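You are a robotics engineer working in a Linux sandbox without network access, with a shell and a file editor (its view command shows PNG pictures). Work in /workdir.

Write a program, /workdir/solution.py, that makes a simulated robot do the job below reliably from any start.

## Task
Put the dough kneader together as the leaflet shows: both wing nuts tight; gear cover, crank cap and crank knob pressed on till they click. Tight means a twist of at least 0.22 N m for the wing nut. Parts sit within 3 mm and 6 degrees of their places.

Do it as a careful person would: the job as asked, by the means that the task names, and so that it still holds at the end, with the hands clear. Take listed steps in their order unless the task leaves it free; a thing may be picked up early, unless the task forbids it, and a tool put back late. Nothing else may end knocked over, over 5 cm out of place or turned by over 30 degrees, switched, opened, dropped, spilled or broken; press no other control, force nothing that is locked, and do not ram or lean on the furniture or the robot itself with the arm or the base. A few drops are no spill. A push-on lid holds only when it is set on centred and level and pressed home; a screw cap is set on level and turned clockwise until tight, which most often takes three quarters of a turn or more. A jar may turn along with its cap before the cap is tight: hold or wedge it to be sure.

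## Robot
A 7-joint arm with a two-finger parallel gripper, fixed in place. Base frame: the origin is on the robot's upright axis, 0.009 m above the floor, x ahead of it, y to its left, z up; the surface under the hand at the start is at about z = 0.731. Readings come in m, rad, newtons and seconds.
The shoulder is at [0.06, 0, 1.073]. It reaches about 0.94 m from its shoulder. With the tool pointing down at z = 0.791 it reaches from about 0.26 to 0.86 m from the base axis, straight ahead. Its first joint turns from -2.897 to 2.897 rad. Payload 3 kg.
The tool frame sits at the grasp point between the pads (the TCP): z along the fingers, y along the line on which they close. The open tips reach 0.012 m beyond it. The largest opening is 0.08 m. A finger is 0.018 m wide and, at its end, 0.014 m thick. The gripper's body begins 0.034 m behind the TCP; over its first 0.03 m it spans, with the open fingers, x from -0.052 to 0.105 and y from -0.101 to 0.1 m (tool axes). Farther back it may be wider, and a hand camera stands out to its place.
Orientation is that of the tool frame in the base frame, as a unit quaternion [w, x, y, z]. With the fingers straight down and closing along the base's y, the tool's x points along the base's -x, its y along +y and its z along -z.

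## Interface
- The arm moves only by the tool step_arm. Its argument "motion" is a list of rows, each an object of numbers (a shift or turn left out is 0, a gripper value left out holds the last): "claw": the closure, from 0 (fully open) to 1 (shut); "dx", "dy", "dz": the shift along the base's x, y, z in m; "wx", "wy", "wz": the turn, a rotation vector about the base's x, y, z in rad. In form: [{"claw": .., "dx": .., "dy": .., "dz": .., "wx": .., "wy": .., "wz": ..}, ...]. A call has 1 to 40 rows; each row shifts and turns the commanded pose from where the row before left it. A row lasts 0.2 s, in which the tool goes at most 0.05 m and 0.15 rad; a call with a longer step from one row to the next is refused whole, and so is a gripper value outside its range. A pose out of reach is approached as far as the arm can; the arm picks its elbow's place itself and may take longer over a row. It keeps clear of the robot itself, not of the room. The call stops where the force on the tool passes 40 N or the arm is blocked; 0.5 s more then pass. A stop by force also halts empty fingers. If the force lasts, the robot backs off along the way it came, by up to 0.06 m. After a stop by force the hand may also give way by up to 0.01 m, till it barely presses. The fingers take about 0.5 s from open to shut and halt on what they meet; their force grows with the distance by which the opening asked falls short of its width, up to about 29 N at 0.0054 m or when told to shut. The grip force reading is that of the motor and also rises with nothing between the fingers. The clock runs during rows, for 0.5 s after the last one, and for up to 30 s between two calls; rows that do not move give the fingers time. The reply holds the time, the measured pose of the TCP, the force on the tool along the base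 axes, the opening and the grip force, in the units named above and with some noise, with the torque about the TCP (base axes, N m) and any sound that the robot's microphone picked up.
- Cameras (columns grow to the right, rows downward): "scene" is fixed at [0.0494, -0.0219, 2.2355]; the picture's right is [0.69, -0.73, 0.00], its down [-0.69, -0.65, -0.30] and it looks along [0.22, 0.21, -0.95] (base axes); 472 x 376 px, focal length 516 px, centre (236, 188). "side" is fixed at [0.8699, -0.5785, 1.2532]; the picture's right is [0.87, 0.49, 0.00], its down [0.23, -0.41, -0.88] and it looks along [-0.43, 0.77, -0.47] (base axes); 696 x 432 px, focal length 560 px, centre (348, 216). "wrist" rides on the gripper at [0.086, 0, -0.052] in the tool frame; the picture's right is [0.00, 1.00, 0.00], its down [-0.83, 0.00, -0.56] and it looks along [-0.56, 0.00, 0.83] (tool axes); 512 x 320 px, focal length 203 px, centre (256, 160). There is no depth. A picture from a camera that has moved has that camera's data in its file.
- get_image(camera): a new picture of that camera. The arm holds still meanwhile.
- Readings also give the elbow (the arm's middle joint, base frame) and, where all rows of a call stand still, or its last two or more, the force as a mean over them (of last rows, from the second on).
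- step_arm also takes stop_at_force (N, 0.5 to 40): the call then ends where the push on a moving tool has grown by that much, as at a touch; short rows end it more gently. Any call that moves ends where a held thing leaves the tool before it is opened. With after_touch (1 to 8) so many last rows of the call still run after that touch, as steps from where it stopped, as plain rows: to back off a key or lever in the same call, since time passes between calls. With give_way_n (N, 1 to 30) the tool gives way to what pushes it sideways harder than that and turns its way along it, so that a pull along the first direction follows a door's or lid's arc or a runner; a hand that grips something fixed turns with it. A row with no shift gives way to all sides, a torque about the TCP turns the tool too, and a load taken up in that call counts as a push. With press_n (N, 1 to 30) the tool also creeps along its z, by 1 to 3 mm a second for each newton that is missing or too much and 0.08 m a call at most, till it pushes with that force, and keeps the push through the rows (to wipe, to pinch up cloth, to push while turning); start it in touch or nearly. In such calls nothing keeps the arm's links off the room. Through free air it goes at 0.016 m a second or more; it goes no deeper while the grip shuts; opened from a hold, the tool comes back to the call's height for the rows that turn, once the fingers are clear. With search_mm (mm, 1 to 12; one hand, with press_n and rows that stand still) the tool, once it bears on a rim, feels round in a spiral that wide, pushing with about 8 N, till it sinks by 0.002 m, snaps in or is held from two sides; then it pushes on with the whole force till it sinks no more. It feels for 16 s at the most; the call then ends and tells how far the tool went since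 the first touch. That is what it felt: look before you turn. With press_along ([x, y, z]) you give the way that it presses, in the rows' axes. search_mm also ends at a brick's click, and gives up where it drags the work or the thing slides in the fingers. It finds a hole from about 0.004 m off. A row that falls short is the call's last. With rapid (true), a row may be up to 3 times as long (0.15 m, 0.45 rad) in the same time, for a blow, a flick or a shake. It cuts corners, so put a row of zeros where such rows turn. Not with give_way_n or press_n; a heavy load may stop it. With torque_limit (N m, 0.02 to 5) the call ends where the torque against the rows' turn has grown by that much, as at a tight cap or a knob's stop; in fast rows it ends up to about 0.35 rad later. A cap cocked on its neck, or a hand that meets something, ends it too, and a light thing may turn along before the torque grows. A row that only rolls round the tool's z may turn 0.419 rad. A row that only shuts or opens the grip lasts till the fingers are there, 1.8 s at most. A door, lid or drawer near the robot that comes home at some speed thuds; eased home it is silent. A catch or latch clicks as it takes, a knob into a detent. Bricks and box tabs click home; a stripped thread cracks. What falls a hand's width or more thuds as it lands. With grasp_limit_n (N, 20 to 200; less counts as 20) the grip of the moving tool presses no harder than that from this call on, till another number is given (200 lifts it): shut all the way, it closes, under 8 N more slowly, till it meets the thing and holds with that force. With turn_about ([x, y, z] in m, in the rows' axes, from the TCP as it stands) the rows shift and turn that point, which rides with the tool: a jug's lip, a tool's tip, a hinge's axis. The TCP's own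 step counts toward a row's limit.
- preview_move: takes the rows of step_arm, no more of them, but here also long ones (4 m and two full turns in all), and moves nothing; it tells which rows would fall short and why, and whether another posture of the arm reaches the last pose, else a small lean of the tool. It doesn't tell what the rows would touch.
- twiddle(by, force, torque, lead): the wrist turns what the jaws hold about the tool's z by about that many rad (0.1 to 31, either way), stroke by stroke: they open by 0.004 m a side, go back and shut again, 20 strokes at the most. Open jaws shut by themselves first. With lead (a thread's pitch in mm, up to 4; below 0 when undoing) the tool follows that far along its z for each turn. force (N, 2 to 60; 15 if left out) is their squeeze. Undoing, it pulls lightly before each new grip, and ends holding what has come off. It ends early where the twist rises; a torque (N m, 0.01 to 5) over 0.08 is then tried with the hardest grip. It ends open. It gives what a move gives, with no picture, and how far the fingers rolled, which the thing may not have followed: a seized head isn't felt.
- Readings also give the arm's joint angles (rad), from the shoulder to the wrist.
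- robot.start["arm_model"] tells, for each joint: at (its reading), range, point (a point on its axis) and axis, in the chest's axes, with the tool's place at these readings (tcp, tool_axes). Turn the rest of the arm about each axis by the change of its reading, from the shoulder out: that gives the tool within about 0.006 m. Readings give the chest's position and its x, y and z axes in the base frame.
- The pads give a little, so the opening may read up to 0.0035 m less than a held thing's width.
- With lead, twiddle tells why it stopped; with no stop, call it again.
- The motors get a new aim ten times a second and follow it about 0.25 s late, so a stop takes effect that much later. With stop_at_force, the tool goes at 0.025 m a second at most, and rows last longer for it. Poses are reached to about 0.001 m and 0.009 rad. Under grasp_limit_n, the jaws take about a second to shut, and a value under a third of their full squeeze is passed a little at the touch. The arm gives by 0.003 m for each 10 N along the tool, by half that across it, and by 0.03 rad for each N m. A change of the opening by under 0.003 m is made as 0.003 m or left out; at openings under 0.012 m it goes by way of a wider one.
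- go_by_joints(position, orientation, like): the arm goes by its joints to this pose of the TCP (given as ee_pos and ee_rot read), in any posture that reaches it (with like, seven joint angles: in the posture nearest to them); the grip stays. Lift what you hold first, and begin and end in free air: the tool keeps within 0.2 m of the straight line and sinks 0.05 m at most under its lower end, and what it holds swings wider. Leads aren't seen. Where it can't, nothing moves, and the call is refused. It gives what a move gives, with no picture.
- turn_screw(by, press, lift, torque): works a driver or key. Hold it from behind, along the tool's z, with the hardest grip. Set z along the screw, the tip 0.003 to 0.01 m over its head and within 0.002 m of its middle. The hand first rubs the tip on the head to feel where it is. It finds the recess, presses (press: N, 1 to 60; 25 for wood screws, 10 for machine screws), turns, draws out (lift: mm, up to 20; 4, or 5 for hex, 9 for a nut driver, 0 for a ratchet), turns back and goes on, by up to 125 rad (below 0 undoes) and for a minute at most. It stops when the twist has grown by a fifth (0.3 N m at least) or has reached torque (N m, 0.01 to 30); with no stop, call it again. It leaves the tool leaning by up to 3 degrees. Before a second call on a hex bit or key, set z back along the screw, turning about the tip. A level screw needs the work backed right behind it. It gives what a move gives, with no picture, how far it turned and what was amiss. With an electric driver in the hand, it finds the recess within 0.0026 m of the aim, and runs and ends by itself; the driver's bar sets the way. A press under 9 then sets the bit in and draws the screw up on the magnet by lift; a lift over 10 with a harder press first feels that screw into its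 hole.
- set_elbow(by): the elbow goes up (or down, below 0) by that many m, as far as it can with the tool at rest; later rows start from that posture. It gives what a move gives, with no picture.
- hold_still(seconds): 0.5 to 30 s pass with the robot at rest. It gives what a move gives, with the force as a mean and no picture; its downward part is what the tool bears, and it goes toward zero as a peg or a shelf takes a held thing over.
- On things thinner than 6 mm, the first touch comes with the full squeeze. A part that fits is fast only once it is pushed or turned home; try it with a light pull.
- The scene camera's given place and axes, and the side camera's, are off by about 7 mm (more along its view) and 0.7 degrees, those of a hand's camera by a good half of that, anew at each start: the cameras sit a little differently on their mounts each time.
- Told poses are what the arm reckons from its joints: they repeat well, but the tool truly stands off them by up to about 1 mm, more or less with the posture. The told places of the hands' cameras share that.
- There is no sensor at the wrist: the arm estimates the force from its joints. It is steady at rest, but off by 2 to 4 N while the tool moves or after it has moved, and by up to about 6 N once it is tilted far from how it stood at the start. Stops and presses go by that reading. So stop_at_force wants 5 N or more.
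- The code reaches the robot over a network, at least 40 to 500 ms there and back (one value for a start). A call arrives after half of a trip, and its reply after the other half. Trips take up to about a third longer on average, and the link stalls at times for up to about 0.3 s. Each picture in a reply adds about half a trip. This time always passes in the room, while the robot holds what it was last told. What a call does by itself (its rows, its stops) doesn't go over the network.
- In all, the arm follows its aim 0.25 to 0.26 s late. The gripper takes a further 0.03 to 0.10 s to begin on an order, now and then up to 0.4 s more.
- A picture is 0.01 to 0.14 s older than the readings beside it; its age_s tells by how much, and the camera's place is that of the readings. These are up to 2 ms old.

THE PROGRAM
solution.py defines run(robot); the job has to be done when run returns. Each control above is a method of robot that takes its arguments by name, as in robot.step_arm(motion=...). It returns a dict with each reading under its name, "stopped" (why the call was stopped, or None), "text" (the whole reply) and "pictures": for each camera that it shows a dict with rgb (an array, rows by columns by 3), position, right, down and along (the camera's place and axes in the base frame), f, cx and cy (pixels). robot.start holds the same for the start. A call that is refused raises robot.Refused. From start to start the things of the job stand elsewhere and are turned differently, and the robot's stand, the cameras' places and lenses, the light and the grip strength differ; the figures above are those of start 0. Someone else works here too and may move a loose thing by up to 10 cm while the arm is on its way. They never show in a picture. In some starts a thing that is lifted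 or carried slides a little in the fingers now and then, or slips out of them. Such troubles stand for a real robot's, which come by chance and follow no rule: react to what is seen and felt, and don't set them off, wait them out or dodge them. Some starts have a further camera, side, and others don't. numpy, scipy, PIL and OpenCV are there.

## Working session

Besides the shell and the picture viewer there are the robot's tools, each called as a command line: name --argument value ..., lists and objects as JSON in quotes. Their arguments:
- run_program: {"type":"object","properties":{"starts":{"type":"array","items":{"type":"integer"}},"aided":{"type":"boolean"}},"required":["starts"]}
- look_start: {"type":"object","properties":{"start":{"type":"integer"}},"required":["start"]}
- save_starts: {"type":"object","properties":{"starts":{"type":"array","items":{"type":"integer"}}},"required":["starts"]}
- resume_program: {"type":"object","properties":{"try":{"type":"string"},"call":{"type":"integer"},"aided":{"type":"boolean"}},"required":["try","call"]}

Start 0 reads:
t: 0.0
ee_pos: [0.4622, 0.2377, 1.0509]
ee_rot: [0.0, 0.0, 1.0, 0.0]
ft_force: [0.0, 0.0, 0.0]
ft_torque: [0.0, 0.0, 0.0]
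grip_width: 0.0801
grasp_force: 0.0
joint angles: [0.527, -0.216, 0.005, 2.367, 0.002, 0.99, 0.532]
elbow: [0.0709, 0.0071, 1.3989]
chest position: [-0.0001, -0.0001, 1.0732]
chest axes: [[1.0, 0.0, 0.0], [0.0, 1.0, 0.0], [0.0, 0.0, 1.0]]
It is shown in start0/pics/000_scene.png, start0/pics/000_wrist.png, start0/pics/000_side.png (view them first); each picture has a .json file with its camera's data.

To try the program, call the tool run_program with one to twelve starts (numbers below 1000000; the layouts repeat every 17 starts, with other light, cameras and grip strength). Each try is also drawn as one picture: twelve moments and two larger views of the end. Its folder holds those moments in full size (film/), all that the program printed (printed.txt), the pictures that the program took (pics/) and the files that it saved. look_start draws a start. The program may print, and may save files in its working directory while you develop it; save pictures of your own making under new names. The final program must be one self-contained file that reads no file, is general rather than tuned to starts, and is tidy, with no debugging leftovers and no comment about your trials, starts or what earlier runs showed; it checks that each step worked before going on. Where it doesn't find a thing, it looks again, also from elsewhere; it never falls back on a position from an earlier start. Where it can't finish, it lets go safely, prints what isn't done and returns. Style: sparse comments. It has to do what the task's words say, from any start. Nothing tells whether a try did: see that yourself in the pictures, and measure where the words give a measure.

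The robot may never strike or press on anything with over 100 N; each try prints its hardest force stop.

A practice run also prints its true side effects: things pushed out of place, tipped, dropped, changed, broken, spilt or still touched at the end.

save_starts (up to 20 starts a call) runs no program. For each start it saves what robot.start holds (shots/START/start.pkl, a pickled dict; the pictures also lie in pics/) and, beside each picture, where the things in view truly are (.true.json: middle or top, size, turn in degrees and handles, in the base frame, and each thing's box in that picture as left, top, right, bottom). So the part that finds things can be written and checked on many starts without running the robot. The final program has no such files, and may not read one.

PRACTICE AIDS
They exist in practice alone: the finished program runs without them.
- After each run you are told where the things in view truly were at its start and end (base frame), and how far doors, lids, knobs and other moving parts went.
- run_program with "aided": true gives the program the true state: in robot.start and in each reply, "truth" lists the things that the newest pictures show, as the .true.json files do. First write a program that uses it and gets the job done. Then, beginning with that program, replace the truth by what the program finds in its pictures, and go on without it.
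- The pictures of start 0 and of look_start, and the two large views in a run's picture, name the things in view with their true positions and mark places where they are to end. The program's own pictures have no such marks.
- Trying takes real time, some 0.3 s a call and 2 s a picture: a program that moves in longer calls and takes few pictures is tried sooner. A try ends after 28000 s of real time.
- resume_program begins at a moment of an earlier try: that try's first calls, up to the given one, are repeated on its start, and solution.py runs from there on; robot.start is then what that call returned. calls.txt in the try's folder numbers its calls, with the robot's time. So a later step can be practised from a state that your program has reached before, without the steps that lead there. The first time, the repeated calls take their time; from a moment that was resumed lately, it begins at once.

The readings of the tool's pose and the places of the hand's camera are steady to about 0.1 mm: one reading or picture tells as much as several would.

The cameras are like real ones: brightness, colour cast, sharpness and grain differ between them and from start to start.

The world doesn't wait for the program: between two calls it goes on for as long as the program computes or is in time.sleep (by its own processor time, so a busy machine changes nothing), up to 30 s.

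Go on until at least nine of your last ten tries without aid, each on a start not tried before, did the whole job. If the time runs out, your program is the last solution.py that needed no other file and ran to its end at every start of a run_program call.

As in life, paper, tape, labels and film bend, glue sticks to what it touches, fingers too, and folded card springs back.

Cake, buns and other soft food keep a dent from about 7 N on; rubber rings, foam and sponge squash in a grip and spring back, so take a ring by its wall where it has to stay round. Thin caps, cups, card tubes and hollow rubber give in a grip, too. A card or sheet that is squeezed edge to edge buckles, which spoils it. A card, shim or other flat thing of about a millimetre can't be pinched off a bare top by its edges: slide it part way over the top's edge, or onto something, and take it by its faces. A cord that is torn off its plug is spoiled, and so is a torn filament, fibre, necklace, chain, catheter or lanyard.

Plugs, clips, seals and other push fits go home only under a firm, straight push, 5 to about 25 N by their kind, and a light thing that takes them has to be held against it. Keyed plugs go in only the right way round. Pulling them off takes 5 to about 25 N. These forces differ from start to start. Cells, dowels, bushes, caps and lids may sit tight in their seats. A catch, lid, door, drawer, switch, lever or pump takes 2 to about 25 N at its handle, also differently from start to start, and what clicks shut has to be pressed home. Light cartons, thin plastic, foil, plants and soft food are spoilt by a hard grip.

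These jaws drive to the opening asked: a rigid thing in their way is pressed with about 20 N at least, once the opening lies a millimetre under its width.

```bash
cd /workdir && ls -laR . | head -50 && for f in start0/pics/*.json; do echo $f; cat $f; echo; done; nproc; python3 -c "import cv2, scipy, numpy; print(cv2.__version__, scipy.__version__, numpy.__version__)"
```

```text
.:
total 16
drwxr-xr-x  4 agent agent 4096 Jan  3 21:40 .
drwxr-xr-x 22 root  root  4096 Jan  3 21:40 ..
drwxr-xr-x  2 agent agent 4096 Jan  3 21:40 pics
drwxr-xr-x  3 agent agent 4096 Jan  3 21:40 start0

./pics:
total 8
drwxr-xr-x 2 agent agent 4096 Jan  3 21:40 .
drwxr-xr-x 4 agent agent 4096 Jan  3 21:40 ..

./start0:
total 12
drwxr-xr-x 3 agent agent 4096 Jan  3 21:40 .
drwxr-xr-x 4 agent agent 4096 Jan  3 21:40 ..
drwxr-xr-x 2 agent agent 4096 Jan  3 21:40 pics

./start0/pics:
total 1060
drwxr-xr-x 2 agent agent   4096 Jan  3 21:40 .
drwxr-xr-x 3 agent agent   4096 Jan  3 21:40 ..
-rw-r--r-- 1 agent agent    197 Jan  1  1970 000_scene.json
-rw-r--r-- 1 agent agent 254140 Jan  1  1970 000_scene.png
-rw-r--r-- 1 agent agent    197 Jan  1  1970 000_side.json
-rw-r--r-- 1 agent agent 525061 Jan  1  1970 000_side.png
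-rw-r--r-- 1 agent agent    196 Jan  1  1970 000_wrist.json
-rw-r--r-- 1 agent agent 278272 Jan  1  1970 000_wrist.png
start0/pics/000_scene.json
{"position": [0.0494, -0.0219, 2.2355], "right": [0.6855, -0.7281, 0.0], "down": [-0.6936, -0.653, -0.304], "along": [0.2213, 0.2084, -0.9527], "f": 516.5, "cx": 236.0, "cy": 188.0, "age_s": 0.027}
start0/pics/000_side.json
{"position": [0.8699, -0.5785, 1.2532], "right": [0.8742, 0.4855, 0.0], "down": [0.2297, -0.4137, -0.881], "along": [-0.4277, 0.7702, -0.4732], "f": 560.4, "cx": 348.0, "cy": 216.0, "age_s": 0.022}
start0/pics/000_wrist.json
{"position": [0.3759, 0.2396, 1.1045], "right": [-0.0008, 1.0, -0.0003], "down": [0.8269, 0.0008, 0.5623], "along": [0.5623, 0.0003, -0.8269], "f": 203.3, "cx": 256.0, "cy": 160.0, "age_s": 0.033}
2
4.12.0 1.16.1 2.3.5
```

View /workdir/start0/pics/000_scene.png

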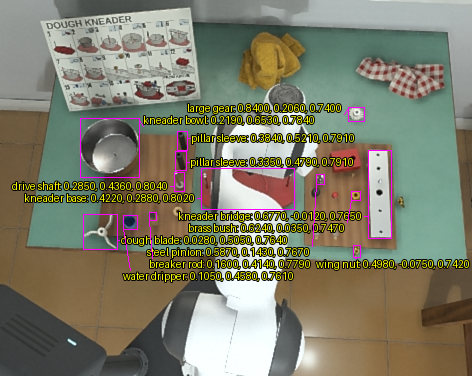

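View /workdir/start0/pics/000_wrist.png

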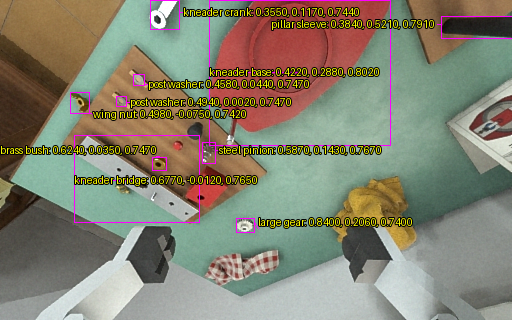

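View /workdir/start0/pics/000_side.png

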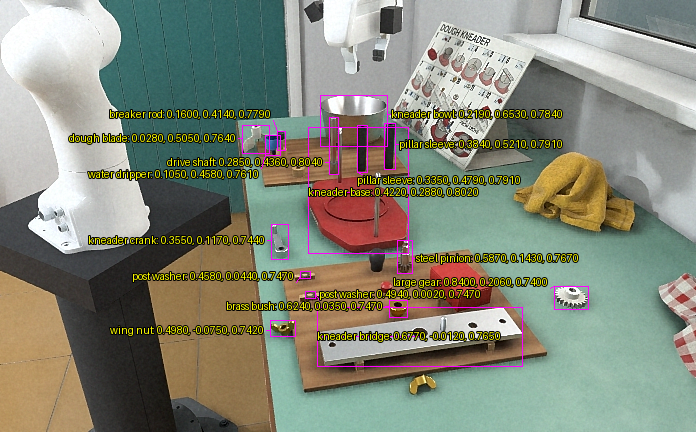

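save_starts --starts '[0,1,2,3,4,5,6,7,8,9,10,11,12,13,14,15,16]'

```text
shots/0: start.pkl, pics/000_scene.true.json, pics/000_wrist.true.json, pics/000_side.true.json
shots/1: start.pkl, pics/000_scene.true.json, pics/000_wrist.true.json, pics/000_side.true.json
shots/2: start.pkl, pics/000_scene.true.json, pics/000_wrist.true.json, pics/000_side.true.json
shots/3: start.pkl, pics/000_scene.true.json, pics/000_wrist.true.json, pics/000_side.true.json
shots/4: start.pkl, pics/000_scene.true.json, pics/000_wrist.true.json, pics/000_side.true.json
shots/5: start.pkl, pics/000_scene.true.json, pics/000_wrist.true.json, pics/000_side.true.json
shots/6: start.pkl, pics/000_scene.true.json, pics/000_wrist.true.json, pics/000_side.true.json
shots/7: start.pkl, pics/000_scene.true.json, pics/000_wrist.true.json, pics/000_side.true.json
shots/8: start.pkl, pics/000_scene.true.json, pics/000_wrist.true.json, pics/000_side.true.json
shots/9: start.pkl, pics/000_scene.true.json, pics/000_wrist.true.json, pics/000_side.true.json
shots/10: start.pkl, pics/000_scene.true.json, pics/000_wrist.true.json, pics/000_side.true.json
shots/11: start.pkl, pics/000_scene.true.json, pics/000_wrist.true.json, pics/000_side.true.json
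shots/12: start.pkl, pics/000_scene.true.json, pics/000_wrist.true.json, pics/000_side.true.json
shots/13: start.pkl, pics/000_scene.true.json, pics/000_wrist.true.json, pics/000_side.true.json
shots/14: start.pkl, pics/000_scene.true.json, pics/000_wrist.true.json, pics/000_side.true.json
shots/15: start.pkl, pics/000_scene.true.json, pics/000_wrist.true.json, pics/000_side.true.json
shots/16: start.pkl, pics/000_scene.true.json, pics/000_wrist.true.json, pics/000_side.true.json
```

```bash
cd /workdir && ls shots/0 shots/0/pics; for f in shots/0/pics/*.true.json; do echo $f; cat $f; echo; done; python3 -c "
import pickle
d=pickle.load(open('shots/0/start.pkl','rb'))
for k,v in d.items():
    if k=='pictures':
        for c,p in v.items(): print(c,{a:(b if a!='rgb' else b.shape) for a,b in p.items()})
    else: print(k,v)
"
```

```text
shots/0:
pics
start.pkl

shots/0/pics:
000_scene.json
000_scene.png
000_scene.true.json
000_side.json
000_side.png
000_side.true.json
000_wrist.json
000_wrist.png
000_wrist.true.json
shots/0/pics/000_scene.true.json
{"time_s": 0.0, "things": [{"name": "kneader base", "centre": [0.422, 0.288, 0.802], "size": [0.28, 0.17, 0.143], "yaw": -45.0, "tilt": 0, "foot_top_z": [0.731, 0.873], "box": [201, 168, 294, 209]}, {"name": "kneader bowl", "centre": [0.219, 0.653, 0.784], "size": [0.169, 0.169, 0.091], "yaw": 132.0, "tilt": 0, "foot_top_z": [0.739, 0.829], "box": [80, 118, 139, 177]}, {"name": "drive shaft", "centre": [0.285, 0.436, 0.804], "size": [0.022, 0.022, 0.13], "yaw": -49.0, "tilt": 0, "foot_top_z": [0.739, 0.869], "box": [174, 172, 184, 191]}, {"name": "dough blade", "centre": [0.028, 0.505, 0.764], "size": [0.097, 0.1, 0.05], "yaw": 132.0, "tilt": 8, "foot_top_z": [0.73, 0.797], "box": [83, 214, 117, 249]}, {"name": "pillar sleeve",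 "centre": [0.384, 0.521, 0.791], "size": [0.02, 0.02, 0.105], "yaw": -49.0, "tilt": 0, "foot_top_z": [0.739, 0.844], "box": [177, 131, 187, 150]}, {"name": "pillar sleeve", "centre": [0.335, 0.479, 0.791], "size": [0.02, 0.02, 0.105], "yaw": -49.0, "tilt": 0, "foot_top_z": [0.739, 0.844], "box": [175, 151, 186, 170]}, {"name": "kneader bridge", "centre": [0.677, -0.012, 0.765], "size": [0.27, 0.058, 0.029], "yaw": 41.0, "tilt": 0, "foot_top_z": [0.751, 0.78], "box": [368, 150, 391, 238]}, {"name": "post washer", "centre": [0.458, 0.044, 0.747], "size": [0.016, 0.016, 0.002], "yaw": -49.0, "tilt": 0, "foot_top_z": [0.747, 0.748]}, {"name": "post washer", "centre": [0.494, 0.002, 0.747], "size": [0.016, 0.016, 0.002], "yaw": -49.0, "tilt": 0, "foot_top_z": [0.747, 0.748]}, {"name": "brass bush", "centre": [0.624, 0.035, 0.747], "size": [0.026, 0.026, 0.016], "yaw": -49.0, "tilt": 0, "foot_top_z": [0.739, 0.755], "box": [351, 191, 360, 200]}, {"name": "large gear", "centre": [0.84, 0.206, 0.74], "size": [0.048, 0.048, 0.018], "yaw": -123.0, "tilt": 0, "foot_top_z": [0.731, 0.749], "box": [348, 107, 364, 121]}, {"name": "steel pinion", "centre": [0.587, 0.143, 0.767], "size": [0.023, 0.024, 0.057], "yaw": -78.0, "tilt": 0, "foot_top_z": [0.739, 0.796], "box": [316, 174, 324, 184]}, {"name": "kneader crank", "centre": [0.355, 0.117, 0.744], "size": [0.083, 0.022, 0.027], "yaw": 136.0, "tilt": 0, "foot_top_z": [0.731, 0.758]}, {"name": "breaker rod", "centre": [0.16, 0.414, 0.779], "size": [0.018, 0.018, 0.081], "yaw": -49.0, "tilt": 0, "foot_top_z": [0.739, 0.82], "box": [149, 212, 156, 220]}, {"name": "water dripper", "centre": [0.105, 0.458, 0.761], "size": [0.036, 0.034, 0.044], "yaw": 4.0, "tilt": 0, "foot_top_z": [0.739, 0.783], "box": [123, 215, 137, 229]}, {"name": "wing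 nut", "centre": [0.498, -0.075, 0.742], "size": [0.036, 0.016, 0.018], "yaw": 22.0, "tilt": 19, "foot_top_z": [0.727, 0.757], "box": [353, 245, 360, 257]}]}
shots/0/pics/000_side.true.json
{"time_s": 0.0, "things": [{"name": "kneader base", "centre": [0.422, 0.288, 0.802], "size": [0.28, 0.17, 0.143], "yaw": -45.0, "tilt": 0, "foot_top_z": [0.731, 0.873], "box": [308, 127, 408, 253]}, {"name": "kneader bowl", "centre": [0.219, 0.653, 0.784], "size": [0.169, 0.169, 0.091], "yaw": 132.0, "tilt": 0, "foot_top_z": [0.739, 0.829], "box": [320, 95, 387, 146]}, {"name": "drive shaft", "centre": [0.285, 0.436, 0.804], "size": [0.022, 0.022, 0.13], "yaw": -49.0, "tilt": 0, "foot_top_z": [0.739, 0.869], "box": [329, 117, 338, 174]}, {"name": "dough blade", "centre": [0.028, 0.505, 0.764], "size": [0.097, 0.1, 0.05], "yaw": 132.0, "tilt": 8, "foot_top_z": [0.73, 0.797], "box": [242, 125, 269, 153]}, {"name": "pillar sleeve", "centre": [0.384, 0.521, 0.791], "size": [0.02, 0.02, 0.105], "yaw": -49.0, "tilt": 0, "foot_top_z": [0.739, 0.844], "box": [384, 123, 395, 169]}, {"name": "pillar sleeve", "centre": [0.335, 0.479, 0.791], "size": [0.02, 0.02, 0.105], "yaw": -49.0, "tilt": 0, "foot_top_z": [0.739, 0.844], "box": [357, 125, 367, 172]}, {"name": "kneader bridge", "centre": [0.677, -0.012, 0.765], "size": [0.27, 0.058, 0.029], "yaw": 41.0, "tilt": 0, "foot_top_z": [0.751, 0.78], "box": [317, 307, 522, 366]}, {"name": "post washer", "centre": [0.458, 0.044, 0.747], "size": [0.016, 0.016, 0.002], "yaw": -49.0, "tilt": 0, "foot_top_z": [0.747, 0.748], "box": [300, 271, 310, 278]}, {"name": "post washer", "centre": [0.494, 0.002, 0.747], "size": [0.016, 0.016, 0.002], "yaw": -49.0, "tilt": 0, "foot_top_z": [0.747, 0.748], "box": [305, 291, 315, 298]}, {"name": "brass bush", "centre":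 [0.624, 0.035, 0.747], "size": [0.026, 0.026, 0.016], "yaw": -49.0, "tilt": 0, "foot_top_z": [0.739, 0.755], "box": [389, 300, 407, 317]}, {"name": "large gear", "centre": [0.84, 0.206, 0.74], "size": [0.048, 0.048, 0.018], "yaw": -123.0, "tilt": 0, "foot_top_z": [0.731, 0.749], "box": [554, 286, 588, 309]}, {"name": "steel pinion", "centre": [0.587, 0.143, 0.767], "size": [0.023, 0.024, 0.057], "yaw": -78.0, "tilt": 0, "foot_top_z": [0.739, 0.796], "box": [397, 240, 412, 273]}, {"name": "kneader crank", "centre": [0.355, 0.117, 0.744], "size": [0.083, 0.022, 0.027], "yaw": 136.0, "tilt": 0, "foot_top_z": [0.731, 0.758], "box": [271, 224, 288, 259]}, {"name": "breaker rod", "centre": [0.16, 0.414, 0.779], "size": [0.018, 0.018, 0.081], "yaw": -49.0, "tilt": 0, "foot_top_z": [0.739, 0.82], "box": [277, 131, 285, 150]}, {"name": "water dripper", "centre": [0.105, 0.458, 0.761], "size": [0.036, 0.034, 0.044], "yaw": 4.0, "tilt": 0, "foot_top_z": [0.739, 0.783], "box": [265, 135, 280, 155]}, {"name": "wing nut", "centre": [0.498, -0.075, 0.742], "size": [0.036, 0.016, 0.018], "yaw": 22.0, "tilt": 19, "foot_top_z": [0.727, 0.757], "box": [270, 320, 295, 336]}]}
shots/0/pics/000_wrist.true.json
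{"time_s": 0.0, "things": [{"name": "kneader base", "centre": [0.422, 0.288, 0.802], "size": [0.28, 0.17, 0.143], "yaw": -45.0, "tilt": 0, "foot_top_z": [0.731, 0.873], "box": [209, 0, 390, 145]}, {"name": "kneader bowl", "centre": [0.219, 0.653, 0.784], "size": [0.169, 0.169, 0.091], "yaw": 132.0, "tilt": 0, "foot_top_z": [0.739, 0.829]}, {"name": "drive shaft", "centre": [0.285, 0.436, 0.804], "size": [0.022, 0.022, 0.13], "yaw": -49.0, "tilt": 0, "foot_top_z": [0.739, 0.869]}, {"name": "dough blade", "centre": [0.028, 0.505, 0.764], "size": [0.097, 0.1, 0.05], "yaw": 132.0, "tilt": 8, "foot_top_z": [0.73, 0.797]}, {"name": "pillar sleeve", "centre": [0.384, 0.521, 0.791], "size": [0.02, 0.02, 0.105], "yaw": -49.0, "tilt": 0, "foot_top_z": [0.739, 0.844], "box": [441, 16, 512, 38]}, {"name": "pillar sleeve", "centre": [0.335, 0.479, 0.791], "size": [0.02, 0.02, 0.105], "yaw": -49.0, "tilt": 0, "foot_top_z": [0.739, 0.844]}, {"name": "kneader bridge", "centre": [0.677, -0.012, 0.765], "size": [0.27, 0.058, 0.029], "yaw": 41.0, "tilt": 0, "foot_top_z": [0.751, 0.78], "box": [74, 135, 199, 222]}, {"name": "post washer", "centre": [0.458, 0.044, 0.747], "size": [0.016, 0.016, 0.002], "yaw": -49.0, "tilt": 0, "foot_top_z": [0.747, 0.748], "box": [133, 74, 144, 85]}, {"name": "post washer", "centre": [0.494, 0.002, 0.747], "size": [0.016, 0.016, 0.002], "yaw": -49.0, "tilt": 0, "foot_top_z": [0.747, 0.748], "box": [116, 96, 126, 106]}, {"name": "brass bush", "centre": [0.624, 0.035, 0.747], "size": [0.026, 0.026, 0.016], "yaw": -49.0, "tilt": 0, "foot_top_z": [0.739, 0.755], "box": [152, 157, 166, 170]}, {"name": "large gear", "centre": [0.84, 0.206, 0.74], "size": [0.048, 0.048, 0.018], "yaw": -123.0, "tilt": 0, "foot_top_z": [0.731, 0.749], "box": [236, 218, 254, 232]}, {"name":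 "steel pinion", "centre": [0.587, 0.143, 0.767], "size": [0.023, 0.024, 0.057], "yaw": -78.0, "tilt": 0, "foot_top_z": [0.739, 0.796], "box": [202, 142, 215, 163]}, {"name": "kneader crank", "centre": [0.355, 0.117, 0.744], "size": [0.083, 0.022, 0.027], "yaw": 136.0, "tilt": 0, "foot_top_z": [0.731, 0.758], "box": [150, 0, 179, 29]}, {"name": "breaker rod", "centre": [0.16, 0.414, 0.779], "size": [0.018, 0.018, 0.081], "yaw": -49.0, "tilt": 0, "foot_top_z": [0.739, 0.82]}, {"name": "water dripper", "centre": [0.105, 0.458, 0.761], "size": [0.036, 0.034, 0.044], "yaw": 4.0, "tilt": 0, "foot_top_z": [0.739, 0.783]}, {"name": "wing nut", "centre": [0.498, -0.075, 0.742], "size": [0.036, 0.016, 0.018], "yaw": 22.0, "tilt": 19, "foot_top_z": [0.727, 0.757], "box": [70, 92, 89, 113]}]}
stopped None
text t: 0.0
ee_pos: [0.4622, 0.2377, 1.0509]
ee_rot: [0.0, 0.0, 1.0, 0.0]
ft_force: [0.0, 0.0, 0.0]
ft_torque: [0.0, 0.0, 0.0]
grip_width: 0.0801
grasp_force: 0.0
joint angles: [0.527, -0.216, 0.005, 2.367, 0.002, 0.99, 0.532]
elbow: [0.0709, 0.0071, 1.3989]
chest position: [-0.0001, -0.0001, 1.0732]
chest axes: [[1.0, 0.0, 0.0], [0.0, 1.0, 0.0], [0.0, 0.0, 1.0]]
t 0.0
ee_pos [0.4622, 0.2377, 1.0509]
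ee_rot [0.0, 0.0, 1.0, 0.0]
ft_force [0.0, 0.0, 0.0]
ft_torque [0.0, 0.0, 0.0]
grip_width 0.0801
grasp_force 0.0
joint angles [0.527, -0.216, 0.005, 2.367, 0.002, 0.99, 0.532]
elbow [0.0709, 0.0071, 1.3989]
chest position [-0.0001, -0.0001, 1.0732]
chest axes [[1.0, 0.0, 0.0], [0.0, 1.0, 0.0], [0.0, 0.0, 1.0]]
scene {'position': array([ 0.0494, -0.0219,  2.2355]), 'right': array([ 0.6855, -0.7281,  0.    ]), 'down': array([-0.6936, -0.653 , -0.304 ]), 'along': array([ 0.2213,  0.2084, -0.9527]), 'f': 516.5, 'cx': 236.0, 'cy': 188.0, 'age_s': 0.027, 'rgb': (376, 472, 3)}
wrist {'position': array([0.3759, 0.2396, 1.1045]), 'right': array([-8.e-04,  1.e+00, -3.e-04]), 'down': array([8.269e-01, 8.000e-04, 5.623e-01]), 'along': array([ 5.623e-01,  3.000e-04, -8.269e-01]), 'f': 203.3, 'cx': 256.0, 'cy': 160.0, 'age_s': 0.033, 'rgb': (320, 512, 3)}
side {'position': array([ 0.8699, -0.5785,  1.2532]), 'right': array([0.8742, 0.4855, 0.    ]), 'down': array([ 0.2297, -0.4137, -0.881 ]), 'along': array([-0.4277,  0.7702, -0.4732]), 'f': 560.4, 'cx': 348.0, 'cy': 216.0, 'age_s': 0.022, 'rgb': (432, 696, 3)}
arm_model {'at': [0.52761, -0.21572, 0.00593, 2.36702, 0.00175, 0.99047, 0.53233], 'range': [[-2.86234, 2.86234], [-1.72788, 1.72788], [-2.86234, 2.86234], [0.10472, 3.03687], [-2.86234, 2.86234], [-0.57596, 3.12414], [-3.64774, 2.07694]], 'point': [[0.06, 0.0, 0.0], [0.06, 0.0, 0.0], [0.0015, -0.0341, 0.3087], [0.0709, 0.0069, 0.3263], [0.3865, 0.1931, 0.1848], [0.3865, 0.1931, 0.1848], [0.4623, 0.2378, 0.0778]], 'axis': [[0.0, 0.0, 1.0], [-0.5035, 0.864, 0.0], [-0.185, -0.1078, 0.9768], [-0.5085, 0.8611, -0.0013], [0.7204, 0.4246, -0.5484], [-0.5077, 0.8615, 0.0002], [-0.0001, 0.0001, -1.0]], 'slides': [False, False, False, False, False, False, False], 'tcp': [0.4623, 0.2378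, -0.0222], 'tool_axes': [[-1.0, -0.0002, 0.0001], [-0.0002, 1.0, 0.0001], [-0.0001, 0.0001, -1.0]]}
```

look_start --start 1

```text
t: 0.0
ee_pos: [0.4168, 0.0054, 1.0593]
ee_rot: [0.0, 0.001, 1.0, 0.0]
ft_force: [0.0, 0.0, 0.0]
ft_torque: [0.0, 0.0, 0.0]
grip_width: 0.08
grasp_force: 0.0
joint angles: [0.009, -0.588, 0.007, 2.669, 0.005, 1.061, 0.012]
elbow: [-0.047, 0.0, 1.3822]
chest position: [-0.0001, 0.0002, 1.073]
chest axes: [[1.0, 0.0, 0.0], [0.0, 1.0, 0.0], [0.0, 0.0, 1.0]]
pictures: runs/002_start1/pics/000_scene.png, runs/002_start1/pics/000_wrist.png, runs/002_start1/pics/000_side.png
```

```bash
cd /workdir && mkdir -p tmp && python3 -c "
import cv2, numpy as np
for cam,n in (('scene',3),('side',2)):
    ims=[cv2.imread(f'shots/{i}/pics/000_{cam}.png') for i in range(17)]
    print([im.shape for im in ims])
    H=max(i.shape[0] for i in ims);W=max(i.shape[1] for i in ims)
    out=[]
    for i,im in enumerate(ims):
        o=np.zeros((H,W,3),np.uint8);o[:im.shape[0],:im.shape[1]]=im
        cv2.putText(o,str(i),(5,20),0,0.7,(0,0,255),2)
        out.append(o)
    out.append(out[0]*0)
    per=n*3
    for k in range(0,18,per):
        cv2.imwrite(f'tmp/{cam}_{k}.png',np.vstack([np.hstack(out[k+r*n:k+r*n+n]) for r in range(3)]))
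"; ls tmp
```

```text
[(376, 472, 3), (376, 472, 3), (376, 472, 3), (376, 472, 3), (376, 472, 3), (376, 472, 3), (376, 472, 3), (376, 472, 3), (376, 472, 3), (376, 472, 3), (376, 472, 3), (376, 472, 3), (376, 472, 3), (376, 472, 3), (376, 472, 3), (376, 472, 3), (376, 472, 3)]
[(432, 696, 3), (432, 696, 3), (432, 696, 3), (432, 696, 3), (432, 696, 3), (432, 696, 3), (432, 696, 3), (432, 696, 3), (432, 696, 3), (432, 696, 3), (432, 696, 3), (432, 696, 3), (432, 696, 3), (432, 696, 3), (432, 696, 3), (432, 696, 3), (432, 696, 3)]
scene_0.png
scene_9.png
side_0.png
side_12.png
side_6.png
```

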